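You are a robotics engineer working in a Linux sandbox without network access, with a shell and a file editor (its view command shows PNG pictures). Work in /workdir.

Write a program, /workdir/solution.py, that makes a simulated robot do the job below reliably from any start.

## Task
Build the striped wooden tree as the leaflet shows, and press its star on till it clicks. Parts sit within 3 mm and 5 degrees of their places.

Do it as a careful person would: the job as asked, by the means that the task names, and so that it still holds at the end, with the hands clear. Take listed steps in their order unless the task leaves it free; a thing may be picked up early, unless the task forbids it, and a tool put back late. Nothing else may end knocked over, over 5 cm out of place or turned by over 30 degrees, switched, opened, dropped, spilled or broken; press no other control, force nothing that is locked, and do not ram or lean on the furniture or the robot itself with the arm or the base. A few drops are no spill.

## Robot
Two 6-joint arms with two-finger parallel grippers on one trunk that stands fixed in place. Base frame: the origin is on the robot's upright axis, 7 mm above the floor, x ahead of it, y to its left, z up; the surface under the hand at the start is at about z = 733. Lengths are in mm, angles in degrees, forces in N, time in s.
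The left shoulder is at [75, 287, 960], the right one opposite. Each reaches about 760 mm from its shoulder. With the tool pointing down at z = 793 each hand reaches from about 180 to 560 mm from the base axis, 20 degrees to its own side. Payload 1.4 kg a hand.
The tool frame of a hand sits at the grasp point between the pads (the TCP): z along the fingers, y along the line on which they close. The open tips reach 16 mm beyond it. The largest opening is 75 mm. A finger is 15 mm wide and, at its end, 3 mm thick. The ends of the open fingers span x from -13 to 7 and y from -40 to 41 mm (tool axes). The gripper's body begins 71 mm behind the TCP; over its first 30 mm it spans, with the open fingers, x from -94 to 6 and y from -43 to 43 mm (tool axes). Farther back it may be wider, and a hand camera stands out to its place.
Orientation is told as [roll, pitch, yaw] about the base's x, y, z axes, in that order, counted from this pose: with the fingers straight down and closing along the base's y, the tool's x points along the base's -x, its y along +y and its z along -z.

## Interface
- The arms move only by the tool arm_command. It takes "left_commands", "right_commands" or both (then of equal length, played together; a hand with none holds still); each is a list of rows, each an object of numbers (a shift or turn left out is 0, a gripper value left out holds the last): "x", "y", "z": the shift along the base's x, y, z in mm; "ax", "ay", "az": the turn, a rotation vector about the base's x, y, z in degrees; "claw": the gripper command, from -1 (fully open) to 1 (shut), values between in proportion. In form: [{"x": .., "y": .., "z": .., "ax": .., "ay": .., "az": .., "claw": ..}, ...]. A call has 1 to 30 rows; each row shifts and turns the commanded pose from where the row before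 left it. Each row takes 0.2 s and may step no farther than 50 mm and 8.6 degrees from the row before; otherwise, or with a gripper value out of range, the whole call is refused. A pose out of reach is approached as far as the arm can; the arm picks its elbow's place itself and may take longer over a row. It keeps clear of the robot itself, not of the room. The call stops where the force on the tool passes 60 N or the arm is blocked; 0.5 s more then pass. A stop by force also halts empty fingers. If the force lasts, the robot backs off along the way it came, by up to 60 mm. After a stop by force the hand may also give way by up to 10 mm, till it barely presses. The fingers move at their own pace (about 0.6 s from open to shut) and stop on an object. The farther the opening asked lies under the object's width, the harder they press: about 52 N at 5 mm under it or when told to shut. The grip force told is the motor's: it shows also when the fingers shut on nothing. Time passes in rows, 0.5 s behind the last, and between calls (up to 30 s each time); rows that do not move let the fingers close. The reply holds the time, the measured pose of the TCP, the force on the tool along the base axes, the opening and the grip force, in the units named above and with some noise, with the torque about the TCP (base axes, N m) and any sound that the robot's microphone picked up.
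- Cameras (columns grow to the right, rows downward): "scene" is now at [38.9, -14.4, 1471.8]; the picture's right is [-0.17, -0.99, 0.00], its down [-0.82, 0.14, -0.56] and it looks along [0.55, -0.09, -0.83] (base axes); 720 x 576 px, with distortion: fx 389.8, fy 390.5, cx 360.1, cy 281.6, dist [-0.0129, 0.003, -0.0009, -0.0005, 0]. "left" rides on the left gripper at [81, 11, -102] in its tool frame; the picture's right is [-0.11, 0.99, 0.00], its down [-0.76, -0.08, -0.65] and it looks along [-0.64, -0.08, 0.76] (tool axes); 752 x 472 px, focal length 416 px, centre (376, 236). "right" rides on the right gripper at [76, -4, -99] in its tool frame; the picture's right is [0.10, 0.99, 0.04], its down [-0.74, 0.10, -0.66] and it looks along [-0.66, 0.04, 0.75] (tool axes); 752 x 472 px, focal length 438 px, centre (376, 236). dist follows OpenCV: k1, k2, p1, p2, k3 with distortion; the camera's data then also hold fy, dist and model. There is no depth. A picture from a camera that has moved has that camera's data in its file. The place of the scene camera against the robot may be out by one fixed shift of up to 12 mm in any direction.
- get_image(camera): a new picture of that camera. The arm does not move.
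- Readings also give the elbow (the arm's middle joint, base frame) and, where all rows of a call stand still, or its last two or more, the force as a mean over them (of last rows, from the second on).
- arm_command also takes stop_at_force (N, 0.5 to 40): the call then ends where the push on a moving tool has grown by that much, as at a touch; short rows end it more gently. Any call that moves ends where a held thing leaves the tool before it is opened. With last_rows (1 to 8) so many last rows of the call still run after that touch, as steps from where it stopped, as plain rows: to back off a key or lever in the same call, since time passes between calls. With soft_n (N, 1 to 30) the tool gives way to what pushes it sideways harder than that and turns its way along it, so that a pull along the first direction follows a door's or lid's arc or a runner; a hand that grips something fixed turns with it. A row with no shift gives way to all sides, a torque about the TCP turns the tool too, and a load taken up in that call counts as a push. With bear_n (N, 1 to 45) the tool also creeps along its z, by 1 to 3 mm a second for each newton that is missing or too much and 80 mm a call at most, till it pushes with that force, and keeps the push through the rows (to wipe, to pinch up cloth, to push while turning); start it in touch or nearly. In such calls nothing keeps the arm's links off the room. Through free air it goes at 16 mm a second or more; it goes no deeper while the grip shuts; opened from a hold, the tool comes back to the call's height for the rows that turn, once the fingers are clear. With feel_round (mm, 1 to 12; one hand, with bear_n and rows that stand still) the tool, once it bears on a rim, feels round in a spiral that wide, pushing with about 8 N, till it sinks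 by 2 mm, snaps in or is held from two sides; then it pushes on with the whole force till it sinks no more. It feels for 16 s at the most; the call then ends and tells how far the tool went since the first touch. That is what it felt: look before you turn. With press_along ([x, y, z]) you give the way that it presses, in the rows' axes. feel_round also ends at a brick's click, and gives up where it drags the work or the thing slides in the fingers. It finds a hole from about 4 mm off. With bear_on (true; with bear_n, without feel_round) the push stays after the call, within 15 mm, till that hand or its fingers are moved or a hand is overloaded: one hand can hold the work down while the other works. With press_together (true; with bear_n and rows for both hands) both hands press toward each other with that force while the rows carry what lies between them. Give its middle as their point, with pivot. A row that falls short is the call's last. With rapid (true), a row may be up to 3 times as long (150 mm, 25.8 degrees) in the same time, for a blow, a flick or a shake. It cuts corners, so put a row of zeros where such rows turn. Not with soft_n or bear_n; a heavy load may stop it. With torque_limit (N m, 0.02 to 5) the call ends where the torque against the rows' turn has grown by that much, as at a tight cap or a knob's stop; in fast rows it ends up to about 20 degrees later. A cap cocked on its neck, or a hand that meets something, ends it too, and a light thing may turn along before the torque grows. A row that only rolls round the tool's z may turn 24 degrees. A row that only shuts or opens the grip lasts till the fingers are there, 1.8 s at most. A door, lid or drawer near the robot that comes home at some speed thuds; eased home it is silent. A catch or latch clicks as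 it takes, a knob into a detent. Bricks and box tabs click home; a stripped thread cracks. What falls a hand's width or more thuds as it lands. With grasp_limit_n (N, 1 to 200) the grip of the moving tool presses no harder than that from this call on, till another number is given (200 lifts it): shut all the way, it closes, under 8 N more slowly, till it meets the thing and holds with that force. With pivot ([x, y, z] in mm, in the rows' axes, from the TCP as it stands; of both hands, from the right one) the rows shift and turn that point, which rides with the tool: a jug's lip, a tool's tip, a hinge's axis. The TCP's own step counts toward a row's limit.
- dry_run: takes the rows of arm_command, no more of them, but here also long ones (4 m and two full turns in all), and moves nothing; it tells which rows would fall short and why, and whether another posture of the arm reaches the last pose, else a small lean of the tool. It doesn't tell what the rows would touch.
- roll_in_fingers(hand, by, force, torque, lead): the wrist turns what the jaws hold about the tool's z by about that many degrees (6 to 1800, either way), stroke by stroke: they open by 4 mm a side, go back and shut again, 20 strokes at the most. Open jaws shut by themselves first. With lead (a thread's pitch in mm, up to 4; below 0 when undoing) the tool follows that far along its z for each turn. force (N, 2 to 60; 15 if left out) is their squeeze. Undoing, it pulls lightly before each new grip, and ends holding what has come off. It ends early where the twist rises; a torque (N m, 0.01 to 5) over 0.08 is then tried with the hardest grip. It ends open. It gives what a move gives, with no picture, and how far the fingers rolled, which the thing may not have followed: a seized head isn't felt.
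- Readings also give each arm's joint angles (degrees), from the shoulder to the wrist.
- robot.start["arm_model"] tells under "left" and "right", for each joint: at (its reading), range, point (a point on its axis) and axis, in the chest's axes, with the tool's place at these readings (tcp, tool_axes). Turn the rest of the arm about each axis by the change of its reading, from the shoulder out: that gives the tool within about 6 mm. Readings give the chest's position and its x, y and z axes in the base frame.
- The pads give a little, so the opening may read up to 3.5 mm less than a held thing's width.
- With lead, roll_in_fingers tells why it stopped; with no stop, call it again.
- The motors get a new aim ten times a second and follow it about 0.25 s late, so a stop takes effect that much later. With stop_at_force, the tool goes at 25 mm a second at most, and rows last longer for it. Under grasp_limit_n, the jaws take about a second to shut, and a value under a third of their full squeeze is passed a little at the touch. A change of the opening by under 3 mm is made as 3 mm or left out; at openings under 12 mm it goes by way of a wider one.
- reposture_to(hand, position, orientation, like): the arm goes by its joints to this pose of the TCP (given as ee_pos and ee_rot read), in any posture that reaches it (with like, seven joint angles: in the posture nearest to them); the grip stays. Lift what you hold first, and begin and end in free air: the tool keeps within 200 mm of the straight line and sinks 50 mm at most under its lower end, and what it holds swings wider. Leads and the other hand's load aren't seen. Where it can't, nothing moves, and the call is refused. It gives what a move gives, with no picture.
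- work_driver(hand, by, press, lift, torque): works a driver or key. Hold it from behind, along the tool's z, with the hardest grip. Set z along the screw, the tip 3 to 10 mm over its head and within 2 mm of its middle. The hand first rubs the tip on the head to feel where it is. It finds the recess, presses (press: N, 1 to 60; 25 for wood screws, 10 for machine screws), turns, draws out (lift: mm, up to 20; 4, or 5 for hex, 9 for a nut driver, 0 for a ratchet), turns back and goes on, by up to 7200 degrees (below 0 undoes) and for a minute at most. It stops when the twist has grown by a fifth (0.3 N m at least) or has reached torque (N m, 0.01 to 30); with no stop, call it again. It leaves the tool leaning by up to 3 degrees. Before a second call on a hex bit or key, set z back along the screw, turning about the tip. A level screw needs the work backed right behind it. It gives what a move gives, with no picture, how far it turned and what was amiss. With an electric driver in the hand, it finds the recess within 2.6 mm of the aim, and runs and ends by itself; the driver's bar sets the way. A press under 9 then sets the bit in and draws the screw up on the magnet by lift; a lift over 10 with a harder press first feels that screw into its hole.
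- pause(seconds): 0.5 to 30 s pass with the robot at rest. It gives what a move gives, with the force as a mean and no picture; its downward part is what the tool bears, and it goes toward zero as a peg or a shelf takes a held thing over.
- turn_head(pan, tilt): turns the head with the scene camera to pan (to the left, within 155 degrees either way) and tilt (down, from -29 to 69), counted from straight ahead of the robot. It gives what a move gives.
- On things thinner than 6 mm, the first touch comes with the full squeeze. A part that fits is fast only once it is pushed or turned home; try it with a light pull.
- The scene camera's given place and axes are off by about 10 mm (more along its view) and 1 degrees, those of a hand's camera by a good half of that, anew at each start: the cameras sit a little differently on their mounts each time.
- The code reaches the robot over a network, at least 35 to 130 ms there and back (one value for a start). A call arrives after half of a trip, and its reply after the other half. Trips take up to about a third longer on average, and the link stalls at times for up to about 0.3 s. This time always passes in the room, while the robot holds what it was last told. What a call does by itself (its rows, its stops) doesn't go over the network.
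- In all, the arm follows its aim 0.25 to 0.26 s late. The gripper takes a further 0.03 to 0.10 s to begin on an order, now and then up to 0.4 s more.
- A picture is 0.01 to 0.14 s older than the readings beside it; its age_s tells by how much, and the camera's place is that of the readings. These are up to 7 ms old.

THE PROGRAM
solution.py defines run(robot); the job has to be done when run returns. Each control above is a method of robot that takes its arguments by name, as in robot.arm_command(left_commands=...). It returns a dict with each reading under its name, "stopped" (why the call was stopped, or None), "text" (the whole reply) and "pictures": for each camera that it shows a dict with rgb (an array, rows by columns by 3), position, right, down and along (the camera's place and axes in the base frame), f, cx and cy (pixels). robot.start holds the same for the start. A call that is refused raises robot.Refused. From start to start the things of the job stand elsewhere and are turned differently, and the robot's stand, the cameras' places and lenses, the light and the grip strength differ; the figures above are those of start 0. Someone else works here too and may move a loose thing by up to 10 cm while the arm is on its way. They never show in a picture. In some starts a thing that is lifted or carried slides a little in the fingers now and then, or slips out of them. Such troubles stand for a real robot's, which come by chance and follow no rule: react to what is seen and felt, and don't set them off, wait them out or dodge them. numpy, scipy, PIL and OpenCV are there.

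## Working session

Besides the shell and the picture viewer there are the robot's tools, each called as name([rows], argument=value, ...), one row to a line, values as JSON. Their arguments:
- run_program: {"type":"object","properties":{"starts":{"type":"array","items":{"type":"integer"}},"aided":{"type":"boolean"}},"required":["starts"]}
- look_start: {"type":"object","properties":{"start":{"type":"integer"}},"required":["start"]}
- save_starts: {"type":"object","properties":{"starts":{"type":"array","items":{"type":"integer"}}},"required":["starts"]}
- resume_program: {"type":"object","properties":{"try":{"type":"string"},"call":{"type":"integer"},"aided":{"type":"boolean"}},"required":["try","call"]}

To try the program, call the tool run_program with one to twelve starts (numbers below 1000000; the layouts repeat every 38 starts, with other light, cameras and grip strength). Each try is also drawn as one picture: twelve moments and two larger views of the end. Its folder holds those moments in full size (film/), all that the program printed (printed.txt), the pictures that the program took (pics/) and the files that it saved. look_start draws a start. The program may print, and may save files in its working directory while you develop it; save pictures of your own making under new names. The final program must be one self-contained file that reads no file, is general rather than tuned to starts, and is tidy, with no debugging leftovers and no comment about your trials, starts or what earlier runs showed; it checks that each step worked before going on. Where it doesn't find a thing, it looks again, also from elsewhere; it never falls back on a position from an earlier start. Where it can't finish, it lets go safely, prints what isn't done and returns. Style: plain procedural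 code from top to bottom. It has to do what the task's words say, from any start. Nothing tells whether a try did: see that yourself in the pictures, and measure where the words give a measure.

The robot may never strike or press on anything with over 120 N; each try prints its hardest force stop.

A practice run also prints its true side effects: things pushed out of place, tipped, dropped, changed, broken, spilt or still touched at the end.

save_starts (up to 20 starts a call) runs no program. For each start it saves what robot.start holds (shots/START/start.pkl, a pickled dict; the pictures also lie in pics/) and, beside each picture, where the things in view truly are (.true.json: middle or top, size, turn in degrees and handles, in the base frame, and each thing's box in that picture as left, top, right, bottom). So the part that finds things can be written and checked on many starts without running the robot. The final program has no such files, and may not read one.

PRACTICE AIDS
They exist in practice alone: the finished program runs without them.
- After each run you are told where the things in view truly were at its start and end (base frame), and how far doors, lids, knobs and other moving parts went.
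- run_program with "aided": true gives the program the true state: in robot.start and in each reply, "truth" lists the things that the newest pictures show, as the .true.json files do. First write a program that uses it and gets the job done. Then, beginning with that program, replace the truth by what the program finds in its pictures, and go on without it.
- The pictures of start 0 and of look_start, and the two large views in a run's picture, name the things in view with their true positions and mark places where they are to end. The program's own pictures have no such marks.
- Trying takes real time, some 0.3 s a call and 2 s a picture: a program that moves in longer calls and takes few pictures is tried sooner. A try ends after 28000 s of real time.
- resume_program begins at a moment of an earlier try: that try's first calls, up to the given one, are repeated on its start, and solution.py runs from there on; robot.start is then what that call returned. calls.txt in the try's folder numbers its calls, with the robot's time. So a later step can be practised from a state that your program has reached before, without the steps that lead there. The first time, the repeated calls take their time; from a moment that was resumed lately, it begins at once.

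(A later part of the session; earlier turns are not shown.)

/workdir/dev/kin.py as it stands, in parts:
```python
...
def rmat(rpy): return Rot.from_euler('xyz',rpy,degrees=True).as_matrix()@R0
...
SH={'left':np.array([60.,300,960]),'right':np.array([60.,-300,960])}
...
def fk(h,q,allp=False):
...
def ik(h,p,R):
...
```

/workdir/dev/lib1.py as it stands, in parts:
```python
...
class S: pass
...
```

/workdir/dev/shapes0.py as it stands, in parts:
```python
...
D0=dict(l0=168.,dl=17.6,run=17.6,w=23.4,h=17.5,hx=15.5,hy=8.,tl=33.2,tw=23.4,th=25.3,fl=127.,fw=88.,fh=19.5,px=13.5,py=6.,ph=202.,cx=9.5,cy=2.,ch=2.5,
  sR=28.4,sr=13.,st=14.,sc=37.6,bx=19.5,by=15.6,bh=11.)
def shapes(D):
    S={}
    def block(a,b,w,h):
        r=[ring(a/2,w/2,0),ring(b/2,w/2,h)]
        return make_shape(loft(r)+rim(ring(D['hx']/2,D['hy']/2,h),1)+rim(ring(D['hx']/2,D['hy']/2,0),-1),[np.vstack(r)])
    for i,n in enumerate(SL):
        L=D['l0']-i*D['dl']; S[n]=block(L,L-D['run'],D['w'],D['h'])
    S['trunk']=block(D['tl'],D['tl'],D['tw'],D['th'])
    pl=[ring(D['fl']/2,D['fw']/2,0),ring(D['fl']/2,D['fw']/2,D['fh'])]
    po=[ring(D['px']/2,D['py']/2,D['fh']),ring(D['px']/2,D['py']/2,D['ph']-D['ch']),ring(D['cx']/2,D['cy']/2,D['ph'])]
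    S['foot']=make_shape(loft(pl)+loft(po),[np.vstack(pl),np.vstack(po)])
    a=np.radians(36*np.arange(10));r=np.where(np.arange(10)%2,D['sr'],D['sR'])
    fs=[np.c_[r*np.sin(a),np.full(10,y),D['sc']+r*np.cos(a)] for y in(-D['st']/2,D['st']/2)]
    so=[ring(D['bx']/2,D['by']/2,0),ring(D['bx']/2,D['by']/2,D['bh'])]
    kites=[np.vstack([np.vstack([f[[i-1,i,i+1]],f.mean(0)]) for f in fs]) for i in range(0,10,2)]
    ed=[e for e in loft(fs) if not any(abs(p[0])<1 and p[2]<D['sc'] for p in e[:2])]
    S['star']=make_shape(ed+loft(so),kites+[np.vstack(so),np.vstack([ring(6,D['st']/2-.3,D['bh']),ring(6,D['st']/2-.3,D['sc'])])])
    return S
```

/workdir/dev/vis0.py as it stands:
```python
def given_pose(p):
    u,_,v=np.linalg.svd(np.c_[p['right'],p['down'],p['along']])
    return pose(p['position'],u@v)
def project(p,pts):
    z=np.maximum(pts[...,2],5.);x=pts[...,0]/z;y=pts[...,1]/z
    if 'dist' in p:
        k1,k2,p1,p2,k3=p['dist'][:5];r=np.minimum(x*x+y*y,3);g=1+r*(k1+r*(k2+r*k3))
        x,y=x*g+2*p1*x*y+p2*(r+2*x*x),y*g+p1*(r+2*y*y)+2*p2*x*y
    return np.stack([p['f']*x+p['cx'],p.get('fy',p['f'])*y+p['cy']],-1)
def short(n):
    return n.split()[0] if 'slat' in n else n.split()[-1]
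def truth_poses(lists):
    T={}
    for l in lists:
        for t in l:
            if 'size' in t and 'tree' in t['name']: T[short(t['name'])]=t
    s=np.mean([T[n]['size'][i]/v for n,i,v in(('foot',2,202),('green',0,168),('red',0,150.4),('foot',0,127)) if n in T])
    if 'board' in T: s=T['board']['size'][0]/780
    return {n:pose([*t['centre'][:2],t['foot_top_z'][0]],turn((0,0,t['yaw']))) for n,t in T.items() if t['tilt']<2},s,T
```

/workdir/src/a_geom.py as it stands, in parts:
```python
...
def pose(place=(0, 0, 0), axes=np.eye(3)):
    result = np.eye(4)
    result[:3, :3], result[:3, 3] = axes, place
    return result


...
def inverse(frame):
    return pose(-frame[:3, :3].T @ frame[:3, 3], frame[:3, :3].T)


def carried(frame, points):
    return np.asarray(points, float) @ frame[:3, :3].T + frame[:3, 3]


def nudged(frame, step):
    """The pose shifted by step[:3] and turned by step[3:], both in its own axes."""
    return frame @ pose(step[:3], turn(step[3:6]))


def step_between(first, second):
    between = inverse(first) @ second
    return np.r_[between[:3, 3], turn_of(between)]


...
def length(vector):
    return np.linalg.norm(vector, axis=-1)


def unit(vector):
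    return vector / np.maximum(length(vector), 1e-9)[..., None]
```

View /workdir/dev/a.png

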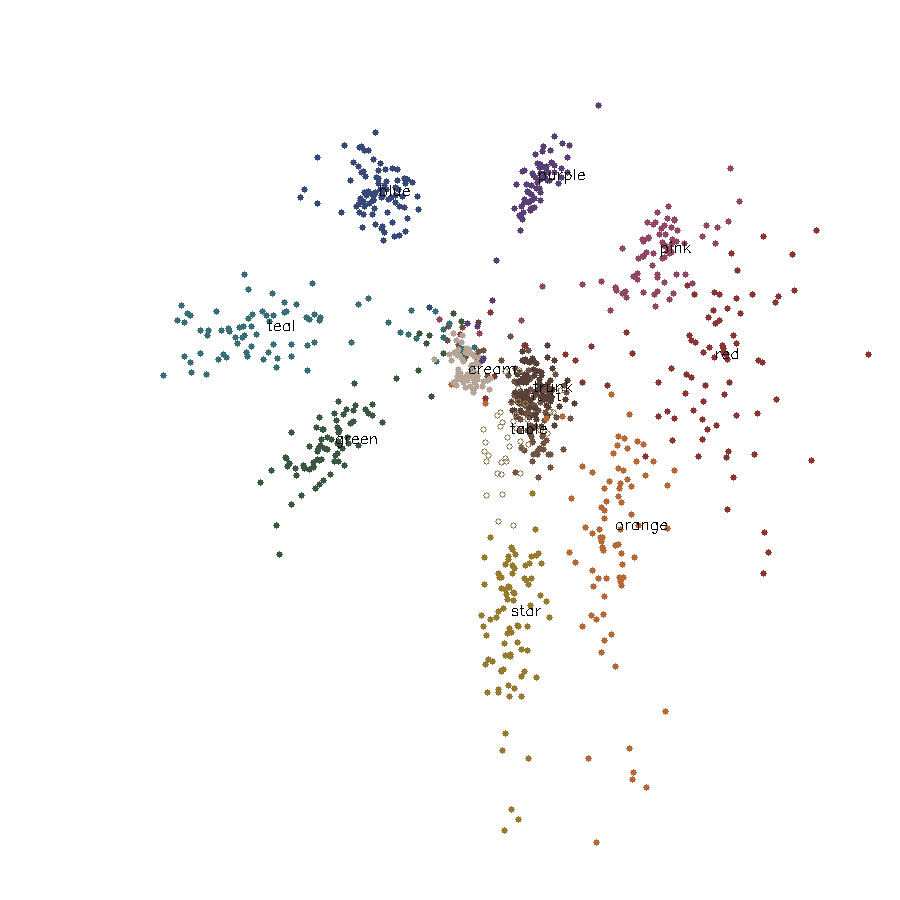

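View /workdir/dev/b.png

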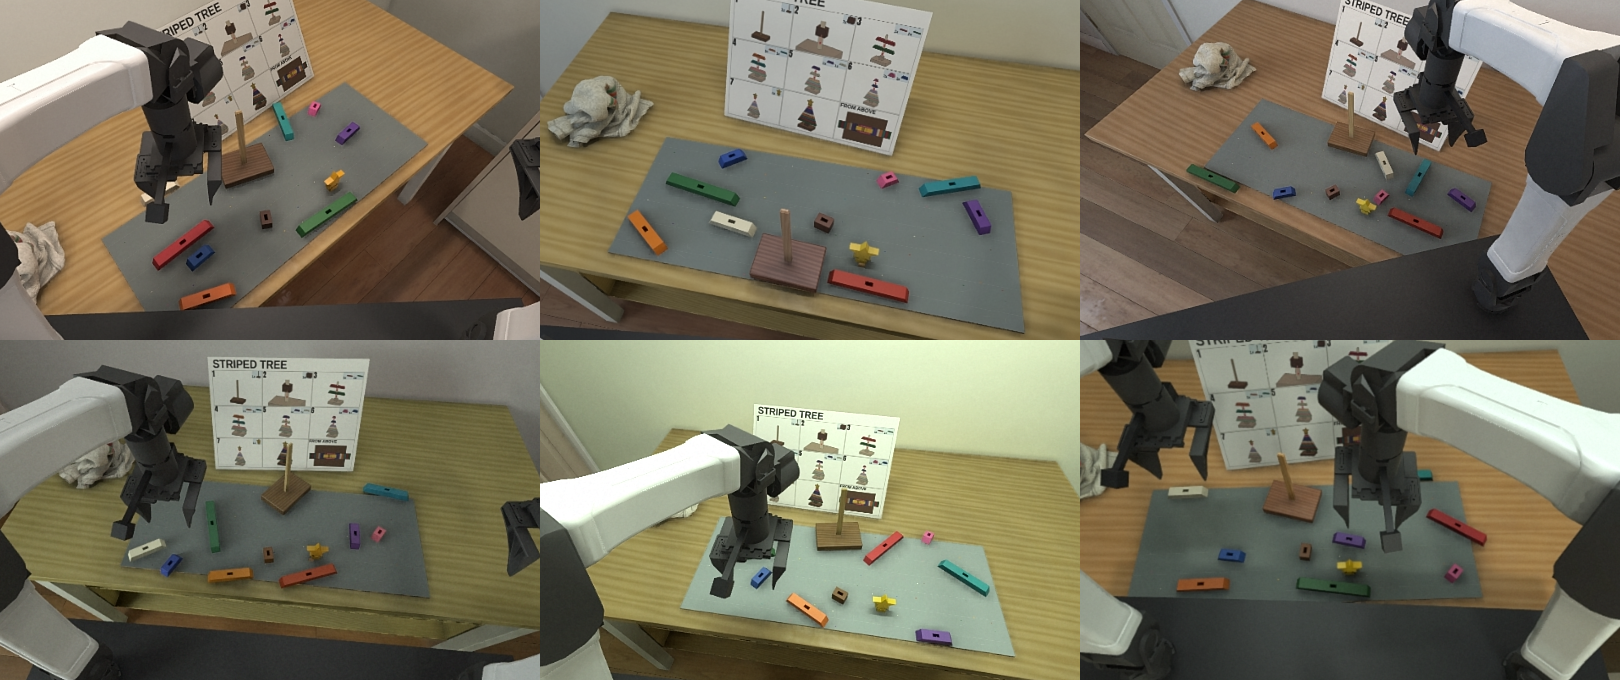

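```bash
cd /workdir && cat >> dev/vis0.py <<'E'
def ramp(v,lo,hi): return np.clip((v-lo)/(hi-lo),0,1)
# hue, hue tolerance, least saturation, most saturation, least and most brightness (logs, against the board's grey)
COL={'green':(130,30,.16,9,-1.6,.35),'red':(2,19,.55,9,-1.2,.8),'teal':(185,20,.24,9,-1.2,.6),'orange':(31,12,.62,9,-.4,1.2),
     'cream':(35,180,-1,.4,.15,2),'purple':(270,28,.24,9,-1.4,.6),'blue':(222,17,.3,9,-1.4,.8),'pink':(332,16,.34,9,-.8,1),
     'star':(50,10,.62,9,-.5,1.2),'trunk':(20,24,.2,.75,-1.6,.1),'foot':(24,26,.2,.9,-1.2,.35)}
def tones(rgb,grey):
    L=np.log((cv2.GaussianBlur(rgb.astype(np.float32),(0,0),.8)+8)/(np.float32(grey)+8))
    a=L[...,0]-(L[...,1]+L[...,2])/2;b=.866*(L[...,1]-L[...,2])
    return np.degrees(np.arctan2(b,a)),np.hypot(a,b),L.max(-1)
def likeness(t,name):
    h,tol,s0,s1,v0,v1=COL[name]
    off=abs((t[0]-h+180)%360-180)
    return (ramp(off,tol+5,tol-5)*ramp(t[1],s0-.07,s0+.07)*ramp(t[1],s1+.1,s1-.1)*ramp(t[2],v0-.1,v0+.1)*ramp(t[2],v1+.1,v1-.1)).astype(np.float32)
def hidden(points,solids):
    out=np.zeros(len(points),bool)
    for pl in solids:
        sl=points@pl[:,:3].T
        t=-(pl[:,3]+.15)/np.where(abs(sl)<1e-9,1e-9,sl)
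        out|=np.where(sl<0,t,0).max(1)<np.minimum(np.where(sl>=0,t,1).min(1),1)
    return out
def solids_of(shape,frame,s):
    o=[]
    for pl in shape['planes']:
        n=pl[:,:3]@frame[:3,:3].T;o.append(np.c_[n,pl[:,3]*s-n@frame[:3,3]])
    return o
def samples(p,shape,frame,s,others):
    E=shape['edges'];ends=carried(frame,E[:,:2]*s);N=E[:,2:]@frame[:3,:3].T
    fac=-(N*unit(ends.mean(1))[:,None]).sum(-1)
    px=project(p,ends);ln=length(px[:,1]-px[:,0])
    use=(fac.max(1)>.1)&((fac.min(1)<0)|(fac.min(1)>.15))&(ends[...,2].min(1)>20)&(ln>4)
    cnt=np.where(use,np.clip((ln-3)/3.5,1,40),0).astype(int)
    e=np.repeat(np.arange(len(E)),cnt)
    if not len(e): return None
    t=np.concatenate([(1.5+(np.arange(c)+.5)/c*(l-3))/l for c,l in zip(cnt,ln) if c])
    pts=ends[e,0]+t[:,None]*(ends[e,1]-ends[e,0]);u=project(p,pts)
    tan=unit(px[e,1]-px[e,0]);nor=np.c_[-tan[:,1],tan[:,0]]
    nor*=np.where(((project(p,pts+N[e].sum(1))-u)*nor).sum(1)<0,-1,1)[:,None]
    H,W=p['rgb'].shape[:2]
    ok=(u>4).all(1)&(u<[W-5,H-5]).all(1)&~hidden(pts,solids_of(shape,frame,s)+others)
    if 'mask' in p: ok&=p['mask'][np.clip(u[:,1],0,H-1).astype(int),np.clip(u[:,0],0,W-1).astype(int)]==0
    if ok.sum()<6: return None
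    return dict(e=e[ok],t=t[ok],u=u[ok],n=nor[ok],sil=(fac.min(1)<0)[e][ok])
def find(p,like,sm,R):
    k=np.arange(-R-3,R+3.1,.5);n=sm['n'];tan=np.c_[-n[:,1],n[:,0]]
    g=(sm['u'][:,None]+k[:,None]*n[:,None]).astype(np.float32)
    prof=sum(cv2.remap(p['img'],g+np.float32(d*tan[:,None]),None,cv2.INTER_CUBIC,borderMode=cv2.BORDER_REPLICATE) for d in(-1.2,0,1.2))/3
    own=cv2.remap(like,g,None,cv2.INTER_LINEAR)
    gr=length(prof[:,7:-3]-prof[:,3:-7]) # centres 5..-5
    c=gr[:,1:-1];ins=np.maximum(own[:,:-12],own[:,3:-9]);outs=np.minimum(own[:,12:],own[:,9:-3])
    col=np.where(sm['sil'][:,None],(.15+ins)*(1.25-outs),np.maximum(ins,own[:,12:])+.1)
    sc=np.sqrt(c)*col*np.exp(-.7*(k[6:-6]/R)**2)*((c>=gr[:,:-2])&(c>gr[:,2:]))
    b=sc.argmax(1);i=np.arange(len(b));l,m,r=gr[i,b],gr[i,b+1],gr[i,b+2]
    off=k[6:-6][b]+.25*(l-r)/np.minimum(l-2*m+r,-1e-6)
    w=ramp(m,6,30)*(sc[i,b]>0)*ramp(col[i,b],.1,.5)
    return sm['u']+np.where(w>0,off,0)[:,None]*n,w
def silhouette(p,shape,frame,s):
    m=np.zeros(p['rgb'].shape[:2],np.uint8)
    for b in shape['bodies']:
        q=carried(frame,b*s)
        if q[:,2].min()>20: cv2.fillConvexPoly(m,cv2.convexHull(project(p,q).round().astype(np.int32)),1)
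    return m
E
cat > dev/ba.py <<'E'
for f in('src/a_geom.py','dev/shapes0.py','dev/vis0.py'): exec(open(f).read())
import json,pickle,sys,os
from scipy.optimize import least_squares
np.set_printoptions(precision=2,suppress=True,linewidth=170)
run=sys.argv[1];st=int(run.split('start')[1])
log=[l for l in pickle.load(open(run+'/log.pkl','rb')) if l['cam']!='scene']
if st==0: log=log[:11]+log[13:17]
P,s,T=truth_poses([json.load(open(f'shots/{st}/pics/000_{k}.true.json'))['things'] for k in('scene','left','right')])
D=dict(D0);SH=shapes(D);names=[n for n in SH if n in P]
z0=np.median([P[n][2,3] for n in names])
for n in names:P[n][2,3]=z0
for c in('left','right'):
    ims=[l['pic']['rgb'] for l in log if l['cam']==c]
    if not ims: continue
    m=(np.median([i.max(2) for i in ims],0)<.72*np.median(np.median([i.max(2)[:150] for i in ims],0))).astype(np.uint8)
    m=cv2.dilate(cv2.morphologyEx(m,cv2.MORPH_OPEN,np.ones((3,3))),np.ones((11,11)))
    for l in log:
        if l['cam']==c: l['pic']['mask']=m
def pts(n,sm,SH): E=SH[n]['edges'];return (E[sm['e'],0]+sm['t'][:,None]*(E[sm['e'],1]-E[sm['e'],0]))*s
def corr(l,R):
    p=l['pic'];Ci=inverse(l['C']);o=[]
    sol={n:solids_of(SH[n],Ci@P[n],s) for n in names}
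    p['img']=p['rgb'].astype(np.float32);tn=tones(p['rgb'],l['grey'])
    for n in names:
        sm=samples(p,SH[n],Ci@P[n],s,[x for k in names if k!=n for x in sol[k]])
        if sm is None or (st==0 and n=='star' and l['i']>10): continue
        sm['to'],sm['w']=find(p,likeness(tn,n),sm,R);o.append((n,sm))
    del p['img']
    return o
def res(l,C,P,SH):
    Ci=inverse(C)
    return np.concatenate([((project(l['pic'],carried(Ci@P[n],pts(n,sm,SH)))-sm['to'])*sm['n']).sum(1) for n,sm in l['co']]+[np.zeros(0)])
for i,l in enumerate(log):
    p=l['pic'];C0=given_pose(p);l['C0']=C0;l['i']=i
    bx={short(t['name']):t['box'] for t in l['truth'] if 'box' in t and short(t['name']) in names}
    def rb(x):
        C=inverse(nudged(C0,x));o=[]
        for n,b in bx.items():
            u=project(p,carried(C@P[n],SH[n]['corners']*s));o+=list(np.r_[u.min(0),u.max(0)]-b)
        return np.r_[o,x[:3]/15,x[3:]/4]
    r=least_squares(rb,np.zeros(6),loss='soft_l1');r=least_squares(rb,r.x,loss='cauchy');l['C']=nudged(C0,r.x)
    A=np.max([silhouette(p,SH[n],inverse(l['C'])@P[n],s) for n in names],0)
    rg=(cv2.dilate(A,np.ones((61,61)))>0)&(cv2.dilate(A,np.ones((11,11)))==0)&(p['mask']==0)
    px=p['rgb'][rg].astype(float);px=px[np.log((px[:,0]+8)/(px[:,2]+8))<.25]
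    l['grey']=np.median(px,0) if len(px)>50 else np.array([128,128,120.])
    for R in(10,6,4):
        l['co']=corr(l,R);w=np.concatenate([sm['w'] for n,sm in l['co']]+[np.zeros(0)])
        r=least_squares(lambda x:np.r_[w*res(l,nudged(l['C'],x),P,SH),x/5],np.zeros(6),loss='cauchy',f_scale=R/6);l['C']=nudged(l['C'],r.x)
free=[k for k in D if k not in('l0',)] if len(sys.argv)>2 else []
P0={n:P[n].copy() for n in names}
for it,R in enumerate((4,3,2,2,2)):
    ng=3*len(names)+len(free);nx=ng+6*len(log);H=np.eye(nx)*.02;g=np.zeros(nx);rr=[]
    var=[({**P,n:nudged(P[n],.01*np.eye(6)[k])},SH) for n in names for k in(0,1,5)]+[(P,shapes({**D,k:D[k]+.01})) for k in free]
    for i,l in enumerate(log):
        l['co']=corr(l,R);w=np.concatenate([sm['w'] for n,sm in l['co']]+[np.zeros(0)]);r=res(l,l['C'],P,SH)
        J=np.array([res(l,l['C'],*v)-r for v in var]+[res(l,nudged(l['C'],.01*e),P,SH)-r for e in np.eye(6)]).T/.01
        rr+=list(r[w>.5]);w=w/(1+(r/(R/4))**2);ix=np.r_[:ng,ng+6*i:ng+6*i+6];h=J.T@(J*w[:,None]);H[np.ix_(ix,ix)]+=h;g[ix]+=J.T@(w*r);l['H']=h[-6:,-6:]
    for j,n in enumerate(names):
        H[3*j:3*j+3,3*j:3*j+3]+=np.eye(3)*10;g[3*j:3*j+3]+=10*step_between(P0[n],P[n])[[0,1,5]]
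    x=-np.linalg.solve(H,g)
    for j,n in enumerate(names): P[n]=nudged(P[n],[x[3*j],x[3*j+1],0,0,0,x[3*j+2]])
    for j,k in enumerate(free): D[k]+=x[3*len(names)+j]
    for i,l in enumerate(log): l['C']=nudged(l['C'],x[ng+6*i:ng+6*i+6])
print('s',s,'median',np.median(np.abs(rr)),len(rr),'posedev',np.std([step_between(P0[n],P[n])[[0,1,5]] for n in names],0))
print({k:round(float(D[k]),2) for k in free})
pickle.dump([dict(cam=l['cam'],C=l['C'],C0=l['C0'],H=l['H'],read=l['read']) for l in log],open(run+'/ba.pkl','wb'))
pickle.dump((P,s),open(run+'/ba_P.pkl','wb'))
E
for r in 006_start0 009_start2; do python3 dev/ba.py runs/$r d & done; wait; for r in 009_start7 009_start9; do python3 dev/ba.py runs/$r d & done; wait
```

```text
s 1.0 median 0.5672986209392114 4125 posedev [0.19 0.22 0.23]
{'dl': 17.65, 'run': 17.07, 'w': 23.23, 'h': 17.19, 'hx': 14.61, 'hy': 7.65, 'tl': 32.93, 'tw': 23.03, 'th': 24.84, 'fl': 126.98, 'fw': 87.68, 'fh': 19.6, 'px': 14.35, 'py': 6.01, 'ph': 201.89, 'cx': 10.1, 'cy': 1.01, 'ch': 2.11, 'sR': 28.17, 'sr': 12.92, 'st': 13.66, 'sc': 37.23, 'bx': 19.31, 'by': 15.75, 'bh': 11.12}
s 0.958974358974359 median 0.45612059533594607 23483 posedev [0.34 0.37 0.24]
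{'dl': 17.66, 'run': 17.36, 'w': 23.37, 'h': 16.92, 'hx': 14.28, 'hy': 7.16, 'tl': 32.88, 'tw': 23.03, 'th': 24.69, 'fl': 126.8, 'fw': 87.32, 'fh': 20.81, 'px': 13.53, 'py': 6.37, 'ph': 201.34, 'cx': 9.5, 'cy': 0.13, 'ch': 2.31, 'sR': 28.08, 'sr': 12.66, 'st': 13.46, 'sc': 37.43, 'bx': 19.95, 'by': 15.26, 'bh': 10.84}
s 1.0025641025641026 median 0.38769132643936166 12621 posedev [0.32 0.34 0.26]
{'dl': 17.66, 'run': 17.38, 'w': 23.33, 'h': 17.27, 'hx': 14.85, 'hy': 7.61, 'tl': 33.13, 'tw': 23.41, 'th': 24.93, 'fl': 126.95, 'fw': 87.76, 'fh': 19.59, 'px': 13.4, 'py': 6.31, 'ph': 200.79, 'cx': 12.48, 'cy': 3.66, 'ch': 1.18, 'sR': 28.13, 'sr': 13.1, 'st': 13.44, 'sc': 37.46, 'bx': 20.14, 'by': 15.49, 'bh': 11.2}
s 0.967948717948718 median 0.4098014086485365 12369 posedev [0.21 0.22 0.19]
{'dl': 17.64, 'run': 17.37, 'w': 23.35, 'h': 17.24, 'hx': 15.1, 'hy': 7.75, 'tl': 33.05, 'tw': 23.3, 'th': 24.87, 'fl': 126.66, 'fw': 87.68, 'fh': 19.53, 'px': 13.5, 'py': 6.23, 'ph': 201.89, 'cx': 9.15, 'cy': 1.51, 'ch': 2.31, 'sR': 28.13, 'sr': 12.88, 'st': 13.78, 'sc': 37.4, 'bx': 19.25, 'by': 15.59, 'bh': 10.96}
```

```bash
cd /workdir && cat >> dev/ba.py <<'E'
for it in range(2):
  SH=shapes(D)
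ims=[]
for l in [log[i] for i in (1,4,6,11)]:
    l['co']=corr(l,2);im=cv2.resize(l['pic']['rgb'][...,::-1],None,fx=4,fy=4,interpolation=cv2.INTER_CUBIC)
    for n,sm in l['co']:
        for u,t,w in zip(sm['u'],sm['to'],sm['w']):
            cv2.circle(im,tuple((u*4+1.5).round().astype(int)),1,(0,255,0),-1)
            if w>.3: cv2.circle(im,tuple((t*4+1.5).round().astype(int)),1,(255,0,0),-1)
    n,sm=max(l['co'],key=lambda a:len(a[1]['u']));c=(sm['u'].mean(0)*4).astype(int)
    ims.append(np.pad(im,((300,300),(400,400),(0,0)))[c[1]:c[1]+600,c[0]:c[0]+800])
cv2.imwrite('dev/a.png',np.vstack([np.hstack(ims[:2]),np.hstack(ims[2:])]))
E
sed -i "s/^    for i,l in enumerate(log): l\['C'\]=nudged(l\['C'\],x\[ng/    SH=shapes(D)\n&/" dev/ba.py; for r in 009_start7 009_start9; do python3 dev/ba.py runs/$r d & done; wait;  python3 dev/ba.py runs/009_start2 d;  python3 dev/ba.py runs/006_start0 d
```

```text
s 1.0025641025641026 median 0.2846140488982166 12616 posedev [0.33 0.31 0.27]
{'dl': 17.7, 'run': 17.3, 'w': 23.28, 'h': 17.04, 'hx': 14.34, 'hy': 7.36, 'tl': 33.16, 'tw': 23.48, 'th': 24.41, 'fl': 126.34, 'fw': 86.96, 'fh': 20.38, 'px': 13.32, 'py': 6.97, 'ph': 201.12, 'cx': 11.12, 'cy': 3.01, 'ch': 2.95, 'sR': 27.82, 'sr': 13.31, 'st': 12.9, 'sc': 37.24, 'bx': 20.85, 'by': 15.46, 'bh': 11.73}
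s 0.967948717948718 median 0.26167665421965947 12318 posedev [0.22 0.2  0.19]
{'dl': 17.7, 'run': 17.06, 'w': 23.24, 'h': 16.86, 'hx': 14.32, 'hy': 7.39, 'tl': 32.3, 'tw': 23.37, 'th': 24.01, 'fl': 126.04, 'fw': 86.67, 'fh': 19.93, 'px': 13.47, 'py': 6.75, 'ph': 202.16, 'cx': 10.38, 'cy': 0.89, 'ch': 4.26, 'sR': 27.77, 'sr': 12.63, 'st': 13.37, 'sc': 36.96, 'bx': 19.0, 'by': 15.48, 'bh': 13.61}
s 0.958974358974359 median 0.17682707309723886 23319 posedev [0.38 0.35 0.23]
{'dl': 17.68, 'run': 17.27, 'w': 23.41, 'h': 16.7, 'hx': 13.98, 'hy': 7.03, 'tl': 32.74, 'tw': 23.0, 'th': 24.53, 'fl': 126.21, 'fw': 86.48, 'fh': 21.55, 'px': 13.49, 'py': 6.58, 'ph': 201.44, 'cx': 10.99, 'cy': 0.71, 'ch': 2.51, 'sR': 27.76, 'sr': 12.32, 'st': 13.12, 'sc': 37.24, 'bx': 21.11, 'by': 15.21, 'bh': 10.76}
s 1.0 median 0.25821417570112437 4291 posedev [0.23 0.21 0.23]
{'dl': 17.67, 'run': 16.87, 'w': 23.19, 'h': 16.87, 'hx': 14.3, 'hy': 7.51, 'tl': 32.62, 'tw': 22.97, 'th': 24.49, 'fl': 126.88, 'fw': 86.62, 'fh': 20.61, 'px': 16.15, 'py': 6.48, 'ph': 200.82, 'cx': 11.58, 'cy': 0.84, 'ch': 0.26, 'sR': 27.99, 'sr': 12.5, 'st': 13.41, 'sc': 36.5, 'bx': 19.71, 'by': 16.12, 'bh': 11.06}
```

View /workdir/dev/a.png

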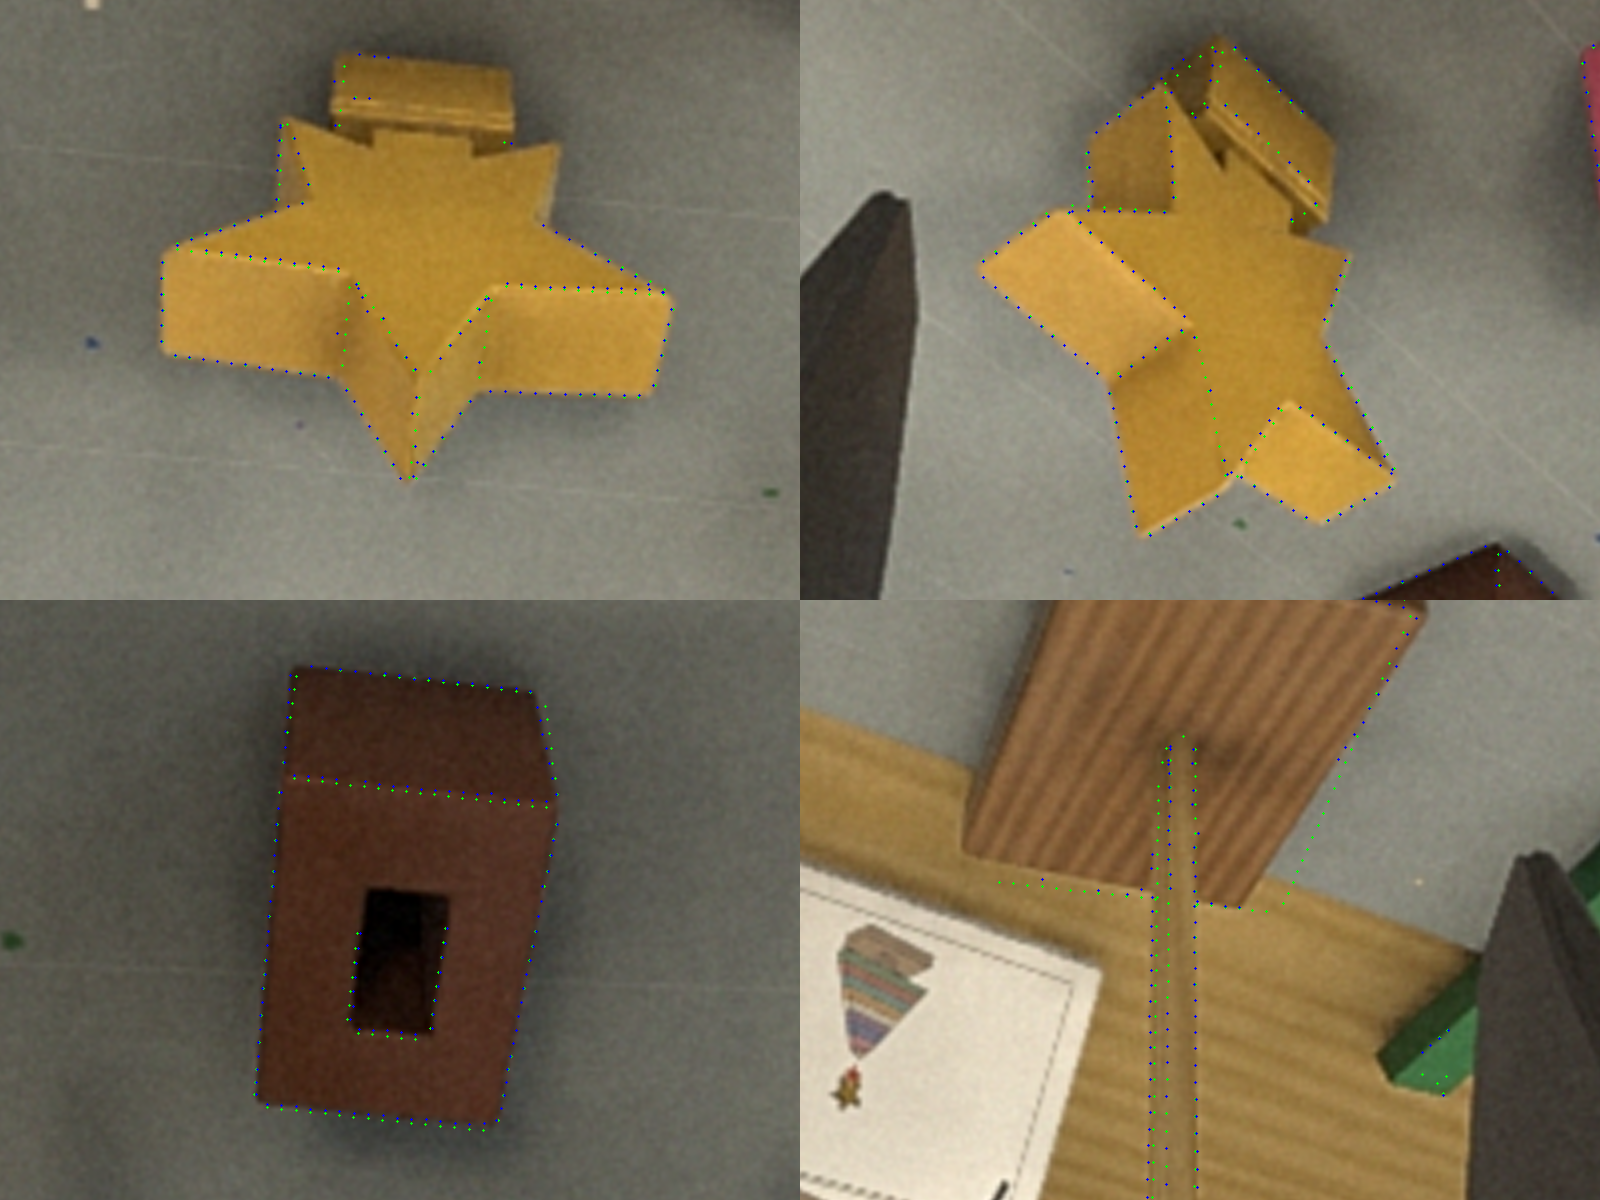

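```bash
cd /workdir && python3 - <<'E'
import re
s=open('dev/vis0.py').read()
s=s.replace("""    return dict(e=e[ok],t=t[ok],""","""    Nl=E[:,2:];m=unit(np.cross(E[:,1]-E[:,0],ends.mean(1)@frame[:3,:3]));m*=np.sign((m*Nl.sum(1)).sum(1))[:,None]
    m=np.where((fac.min(1)<0)[:,None],m,unit(Nl.sum(1)))
    rd=m-Nl.sum(1)/np.maximum(1+(Nl[:,0]*Nl[:,1]).sum(1),.4)[:,None]
    return dict(rd=rd[e][ok],e=e[ok],t=t[ok],""")
open('dev/vis0.py','w').write(s)
s=open('dev/ba.py').read()
s=s.replace("-E[sm['e'],0]))*s","-E[sm['e'],0])+sm['rd']*SH[n]['r'][sm['e'],None])*s")
s=s.replace("log=log[:11]+log[13:17]","log=log[:11]+log[11:12]")
open('dev/ba.py','w').write(s)
s=open('dev/shapes0.py').read()
s=s.replace("bh=11.)","bh=11.,r1=.5,r2=1.5,r3=.5,r4=.5,r5=.5)").replace("    return S\n","""    for n in S: S[n]['r']=np.full(len(S[n]['edges']),D[{'foot':'r3','star':'r4','trunk':'r5'}.get(n,'r1')])
    S['foot']['r'][:12]=D['r2']
    return S
""")
open('dev/shapes0.py','w').write(s)
E
for r in 006_start0 009_start2; do python3 dev/ba.py runs/$r d & done; wait; for r in 009_start7 009_start9; do python3 dev/ba.py runs/$r d & done; wait
cat > dev/arm.py <<'E'
exec(open('src/a_geom.py').read());exec(open('dev/kin.py').read())
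import pickle,sys
from scipy.optimize import least_squares
np.set_printoptions(precision=2,suppress=True,linewidth=190,floatmode='fixed',sign=' ')
def grav(h,q):
    p,R,P,A=fk(h,q,True)
    ms=[(1.47,(P[1]+P[2])/2,1),(.98,(P[2]+P[3])/2,2),(.47,P[3]*.3+P[4]*.7-A[4]*40,3),(.4,P[4]+A[5]*37,4),(.6,p+R@[-40,0,-95],5)]
    return np.array([sum(A[j]@np.cross((c-P[j])/1000,[0,0,-9.81*m]) for m,c,k in ms if k>=j) for j in range(6)])
for run in sys.argv[1:]:
  L=pickle.load(open(run+'/ba.pkl','rb'))
  for h in('right','left'):
    l=[a for a in L if a['cam']==h]
    for a in l:
        a['T']=pose(a['read'][h+'_ee_pos'],rmat(a['read'][h+'_ee_rot']));a['q']=ik(h,a['T'][:3,3],a['T'][:3,:3]);a['g']=grav(h,a['q'])
        a['W']=np.linalg.cholesky(np.linalg.inv(np.linalg.inv(a['H']+1e-4*np.eye(6))*2+np.diag([.3]*3+[.1]*3)**2)).T
    M=inverse(l[0]['T'])@l[0]['C0']
    def err(x,a):
        q=a['q']+x[:6]+x[12:18]*a['g']+x[18:24]*np.tanh(a['g']/.1)+x[24:30]*(a['q']-[0,30,90,60,90,0])/100
        return step_between(a['C'],nudged(pose(*fk(h,q))@M,x[6:12]))
    for name,ix in(('off+cam',np.r_[:12]),('+flex',np.r_[:18]),('+lash',np.r_[:24]),('+gain',np.r_[:30])):
        def full(y): x=np.zeros(30);x[ix]=y;return x
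        r=least_squares(lambda y:np.r_[np.concatenate([a['W']@err(full(y),a) for a in l]),y/5],np.zeros(len(ix)),loss='soft_l1')
        e=np.array([err(full(r.x),a) for a in l])
        print(run[-6:],h,name,'%.0f'%r.cost,np.median(abs(e),0),'|',r.x if name in('+flex','+gain') else '')
E
python3 dev/arm.py runs/009_start{2,7,9}
```

```text
s 1.0 median 0.20439917588587603 3982 posedev [0.19 0.14 0.19]
{'dl': 17.59, 'run': 17.35, 'w': 23.31, 'h': 17.19, 'hx': 14.29, 'hy': 7.49, 'tl': 33.09, 'tw': 23.35, 'th': 24.92, 'fl': 130.04, 'fw': 87.12, 'fh': 22.39, 'px': 15.13, 'py': 6.74, 'ph': 202.0, 'cx': 9.5, 'cy': 2.0, 'ch': 2.5, 'sR': 28.21, 'sr': 12.51, 'st': 13.54, 'sc': 36.91, 'bx': 19.76, 'by': 16.06, 'bh': 11.08, 'r1': 0.42, 'r2': 1.56, 'r3': 1.21, 'r4': 0.38, 'r5': 0.79}
s 0.958974358974359 median 0.17960579402183965 23429 posedev [0.29 0.28 0.23]
{'dl': 17.61, 'run': 17.62, 'w': 23.6, 'h': 17.0, 'hx': 13.96, 'hy': 7.02, 'tl': 32.97, 'tw': 23.32, 'th': 24.89, 'fl': 128.35, 'fw': 87.78, 'fh': 22.84, 'px': 13.67, 'py': 6.55, 'ph': 201.46, 'cx': 8.51, 'cy': 0.68, 'ch': 2.46, 'sR': 27.77, 'sr': 12.3, 'st': 13.13, 'sc': 37.39, 'bx': 20.95, 'by': 15.13, 'bh': 10.85, 'r1': 0.45, 'r2': 3.61, 'r3': 0.13, 'r4': 0.05, 'r5': 0.76}
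s 1.0025641025641026 median 0.251187413039085 12920 posedev [0.25 0.28 0.25]
{'dl': 17.6, 'run': 17.73, 'w': 23.52, 'h': 17.38, 'hx': 14.35, 'hy': 7.36, 'tl': 33.6, 'tw': 23.9, 'th': 25.19, 'fl': 127.09, 'fw': 88.48, 'fh': 21.85, 'px': 13.53, 'py': 7.32, 'ph': 201.48, 'cx': 11.95, 'cy': 2.98, 'ch': 2.86, 'sR': 27.41, 'sr': 13.36, 'st': 12.82, 'sc': 37.58, 'bx': 19.72, 'by': 15.46, 'bh': 10.65, 'r1': 0.63, 'r2': 2.99, 'r3': 0.69, 'r4': -0.42, 'r5': 1.35}
s 0.967948717948718 median 0.2564784928145592 12415 posedev [0.23 0.16 0.19]
{'dl': 17.63, 'run': 17.38, 'w': 23.43, 'h': 17.1, 'hx': 14.3, 'hy': 7.38, 'tl': 32.0, 'tw': 22.62, 'th': 24.02, 'fl': 128.09, 'fw': 89.0, 'fh': 21.54, 'px': 12.42, 'py': 5.45, 'ph': 201.79, 'cx': 6.7, 'cy': 0.31, 'ch': 1.51, 'sR': 27.97, 'sr': 12.7, 'st': 13.42, 'sc': 37.2, 'bx': 18.83, 'by': 15.53, 'bh': 12.61, 'r1': 0.4, 'r2': 4.2, 'r3': -2.03, 'r4': 0.25, 'r5': -0.68}
start2 right off+cam 410 [ 1.07  1.07  1.05  0.22  0.26  0.15] | 
start2 right +flex 409 [ 1.26  0.98  1.00  0.20  0.30  0.15] | [ 0.50 -0.38  1.18 -1.06  1.36  2.23  0.94  1.78  0.96 -0.51 -0.21  0.10 -0.00  0.01 -0.07  0.51  0.32 -2.14]
start2 right +lash 407 [ 1.35  1.07  1.04  0.19  0.27  0.16] | 
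start2 right +gain 399 [ 1.65  1.18  0.77  0.17  0.30  0.19] | [ 0.53 -0.35 -0.44 -0.86  1.33  1.96  0.73  2.20  1.12 -0.44 -0.40  0.28  0.00  0.06  0.32 -0.67  5.42 -0.14  0.00 -0.35 -0.44  0.21 -0.19 -1.51  0.12  1.08  1.50 -0.10  3.77 -0.13]
start2 left off+cam 88 [ 0.50  0.57  0.54  0.06  0.08  0.12] | 
start2 left +flex 77 [ 0.43  0.61  0.48  0.08  0.09  0.09] | [-0.36 -0.09 -2.07  0.19 -1.41 -0.55 -0.49 -1.14  2.55 -0.37  0.35  0.34  0.00  0.04  0.42  0.21  0.34  3.56]
start2 left +lash 75 [ 0.48  0.59  0.45  0.07  0.10  0.11] | 
start2 left +gain 66 [ 0.43  0.62  0.38  0.06  0.06  0.11] | [-0.69 -0.76 -0.90  0.03 -1.41 -0.53 -0.37 -1.19  0.71 -0.33  0.38  0.31 -0.00  0.23  0.33 -0.04  1.48  0.00  0.00 -0.76 -0.90  0.07  0.12 -0.00 -0.98 -2.56  0.32  0.18  1.52 -0.32]
start7 right off+cam 678 [ 5.12  2.95  3.84  0.56  0.98  0.92] | 
start7 right +flex 629 [ 3.65  2.08  3.37  0.77  0.56  0.68] | [ 2.03 -1.15  5.50 -1.66  3.61 -1.57 -1.27  0.33 -1.76 -0.98 -0.77  1.23  0.00  0.08 -0.90 -0.06 -3.24  0.20]
start7 right +lash 622 [ 3.75  2.56  3.59  0.64  0.55  0.70] | 
start7 right +gain 581 [ 4.48  4.21  3.66  0.78  0.59  0.51] | [ 2.53 -1.52 -3.02  1.04  3.74 -1.25 -1.06 -2.59 -1.12 -0.95 -0.48  1.62 -0.00  0.33  1.19 -4.23 -6.03 -0.45 -0.00 -1.52 -3.02 -0.33  0.35 -9.97 -1.85 -2.88 -0.42 -7.04 -1.48 -1.23]
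start7 left off+cam 550 [ 4.95  4.75  5.42  0.75  0.60  0.38] | 
start7 left +flex 533 [ 4.78  5.78  4.80  0.71  0.57  0.38] | [-0.24  1.81 -5.67  0.67 -0.33  0.61  0.69  1.40 -2.41  0.02  0.25 -0.51  0.00 -0.08  1.10 -1.75  0.37  2.53]
start7 left +lash 527 [ 4.53  5.24  5.41  0.60  0.67  0.39] | 
start7 left +gain 514 [ 4.64  4.67  4.24  0.49  0.71  0.47] | [ -0.34   0.64  -0.88   0.19  -0.02   0.63   0.75   0.59  -3.52   0.12   0.37  -0.58  -0.00  -0.13   0.50  -1.26 -10.88   0.40  -0.00   0.64  -0.88  -0.01   1.40   6.61  -1.16  -2.62  -3.20
  -3.55  -3.77   0.10]
start9 right off+cam 571 [  6.16  10.65   3.84   1.51   1.70   0.46] | 
start9 right +flex 570 [  6.14  10.54   3.52   1.48   1.61   0.43] | [-0.46  2.51 -0.50  2.08 -0.42 -1.20 -0.28  7.01 -2.81  0.94 -0.12 -0.11  0.00 -0.02 -0.42  0.29 -0.77  2.39]
start9 right +lash 567 [  6.84  10.86   3.77   1.58   1.48   0.50] | 
start9 right +gain 551 [  7.20  11.70   3.86   1.53   1.27   0.41] | [-0.88 -0.09 -0.56  2.69 -0.68 -0.73  0.19  6.71 -3.28  0.61 -0.15 -0.78 -0.00  0.43 -0.55 -2.05 -0.79  0.45  0.00 -0.09 -0.56  0.45 -0.15 10.19  0.96 -3.89  3.44  2.79  0.76  0.96]
start9 left off+cam 733 [ 6.00  6.50  7.24  0.83  0.47  0.56] | 
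start9 left +flex 650 [ 5.86  4.22  6.12  0.94  0.40  0.50] | [ 0.01  5.00 -4.85  4.43 -0.28  3.33  1.77  0.44  0.90 -0.48  0.73 -0.23  0.00 -0.48  0.35 -2.01 -3.51  3.86]
start9 left +lash 647 [ 5.64  4.03  6.00  0.95  0.46  0.49] | 
start9 left +gain 606 [ 6.30  4.37  6.66  0.92  0.37  0.49] | [-0.21  3.67 -5.40  4.28 -0.06  3.52  1.42 -0.90 -2.49 -0.45  0.81 -0.27  0.00 -0.56  1.41 -2.34  0.68 -0.36 -0.00  3.67 -5.40 -0.04  1.00 -5.04 -2.35  5.56  2.49  1.44  7.24 -1.42]
```

```bash
cd /workdir && python3 - <<'E'
s=open('dev/ba.py').read()
s=s[:s.index("for it in range(2):\n  SH")]+"""
ims=[]
for l in log[:6]+log[24:30]:
    l['co']=corr(l,2);im=l['pic']['rgb'][...,::-1].copy();im[l['pic']['mask']>0,2]=120
    for n,sm in l['co']:
        for u in sm['u']: cv2.circle(im,tuple(u.round().astype(int)),1,(0,255,0),-1)
    ims.append(cv2.resize(im,None,fx=.7,fy=.7,interpolation=cv2.INTER_AREA))
if len(ims)==12: cv2.imwrite('dev/a.png',np.vstack([np.hstack(ims[k:k+3]) for k in range(0,12,3)]))
"""
open('dev/ba.py','w').write(s)
s=open('dev/shapes0.py').read()
import re
s=re.sub(r"D0=dict\(.*?r5=.5\)","D0=dict(l0=168.,dl=17.6,run=17.6,w=23.45,h=17.3,hx=14.3,hy=7.4,tl=33.2,tw=23.45,th=25.2,fl=127.3,fw=88.,fh=21.5,px=13.5,py=6.6,ph=201.8,cx=9.5,cy=2.2,ch=2.5,\n sR=28.2,sr=12.6,st=13.6,sc=37.4,bx=19.6,by=15.6,bh=11.,r1=.5,r2=2.2,r3=.4,r4=.4,r5=.7)",s,flags=re.S)
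open('dev/shapes0.py','w').write(s)
E
python3 dev/ba.py runs/009_start9
```

```text
s 1.0025641025641026 median 0.28146918061632914 12488 posedev [0.33 0.33 0.27]
{}
```

View /workdir/dev/a.png

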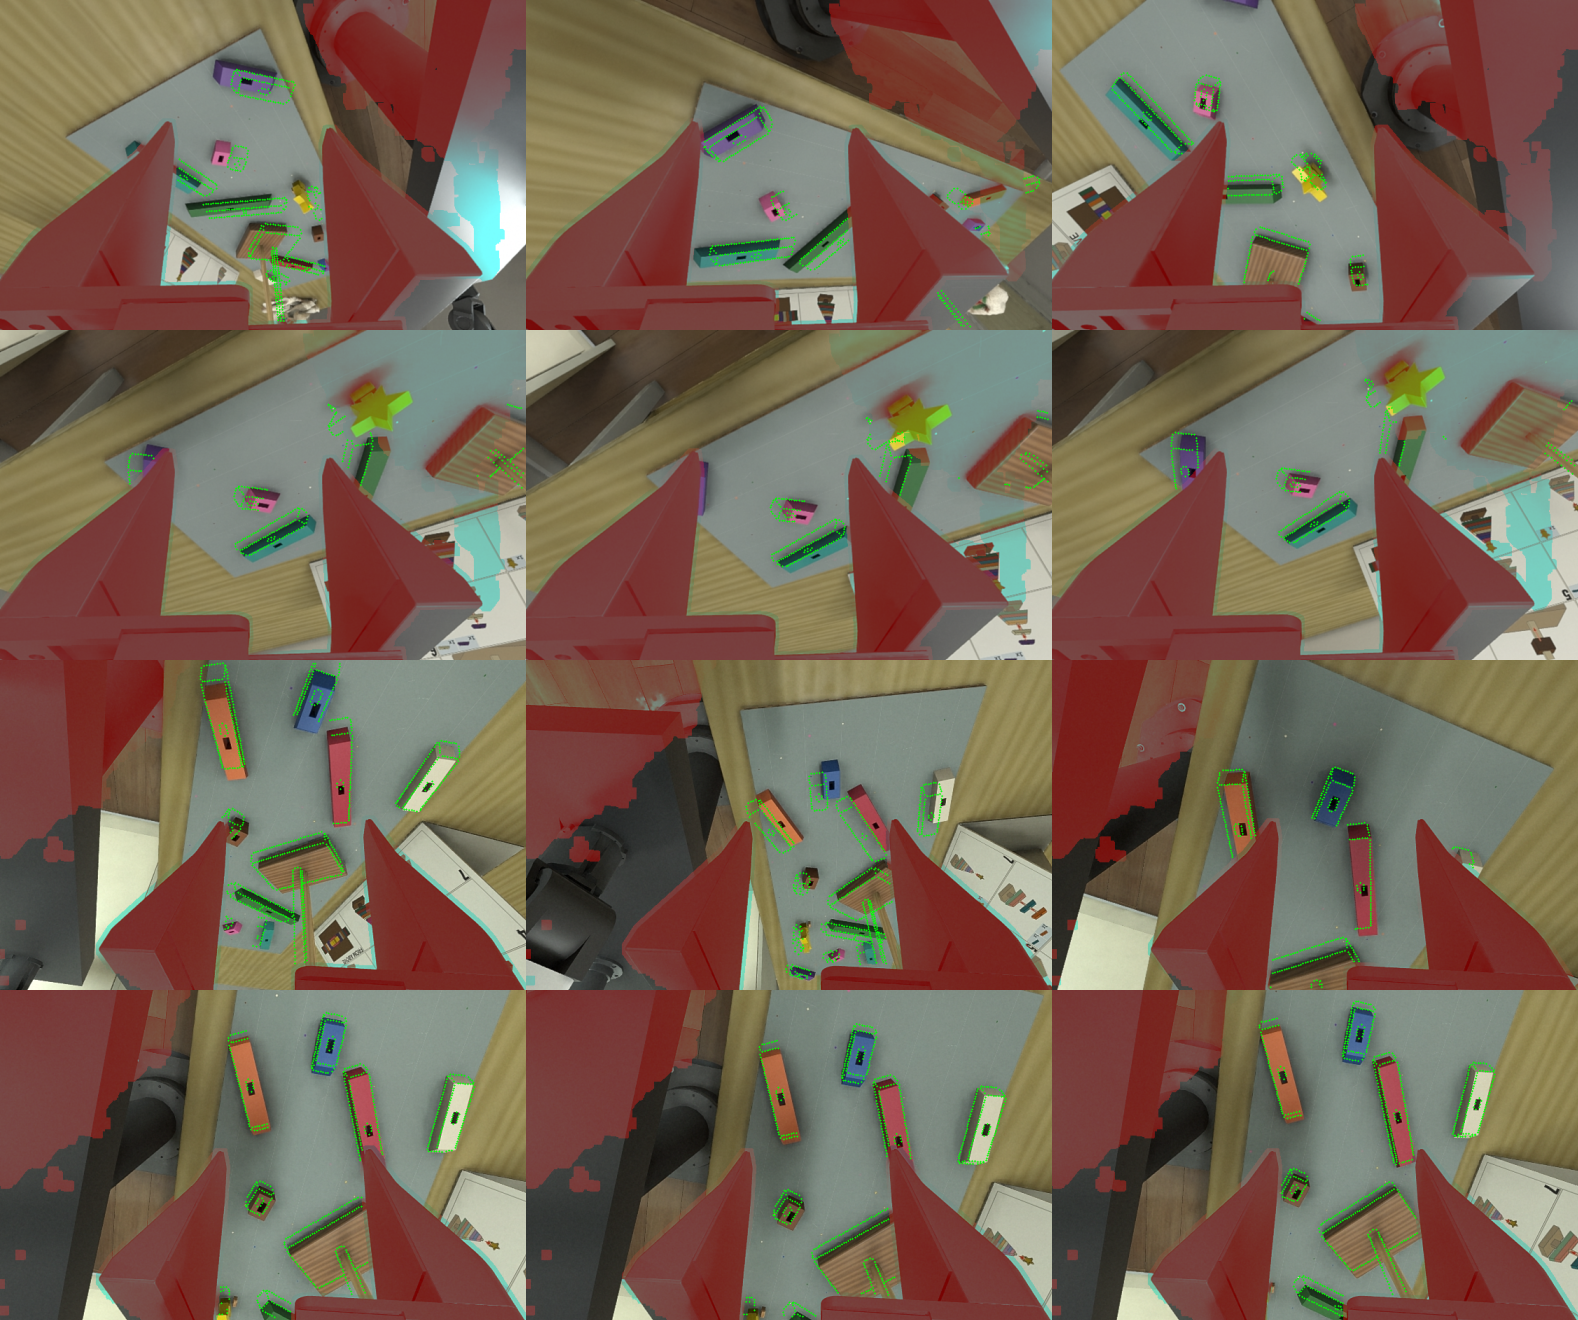

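```bash
cd /workdir && python3 - <<'E'
import cv2,numpy as np,pickle
exec(open('src/a_geom.py').read());exec(open('dev/kin.py').read());exec(open('dev/vis0.py').read())
np.set_printoptions(precision=1,suppress=True)
ims=[]
for f in('035','063'):
    i=cv2.imread(f'runs/006_start0/pics/{f}_right.png')[120:]
    i=(255*np.clip(i/150.,0,1)**.7).astype(np.uint8)
    i=cv2.resize(i,None,fx=2,fy=2,interpolation=cv2.INTER_CUBIC);ims.append(i)
cv2.imwrite('dev/a.png',np.vstack(ims))
M=[]
for s in range(40):
    d=pickle.load(open(f'shots/{s}/start.pkl','rb'))
    for h in('left','right'):
        m=inverse(pose(d[h+'_ee_pos'],rmat(d[h+'_ee_rot'])))@given_pose(d['pictures'][h]);M.append(np.r_[m[:3,3],np.degrees(np.arctan2(-m[0,2],m[2,2])),np.degrees(m[1,2]),np.degrees(m[1,1]),d['pictures'][h]['f']])
M=np.array(M);print(M.min(0),M.max(0),M.mean(0),M.std(0))
E
```

```text
[  74.5  -12.9 -105.5   32.7   -7.5  -10.4  353.9] [ 87.7  13.  -95.5  42.8   7.   10.  448.1] [  80.7   -0.3 -101.7   37.5   -0.4    0.1  400.9] [ 3.3  8.1  1.8  3.   3.8  5.8 27.5]
```

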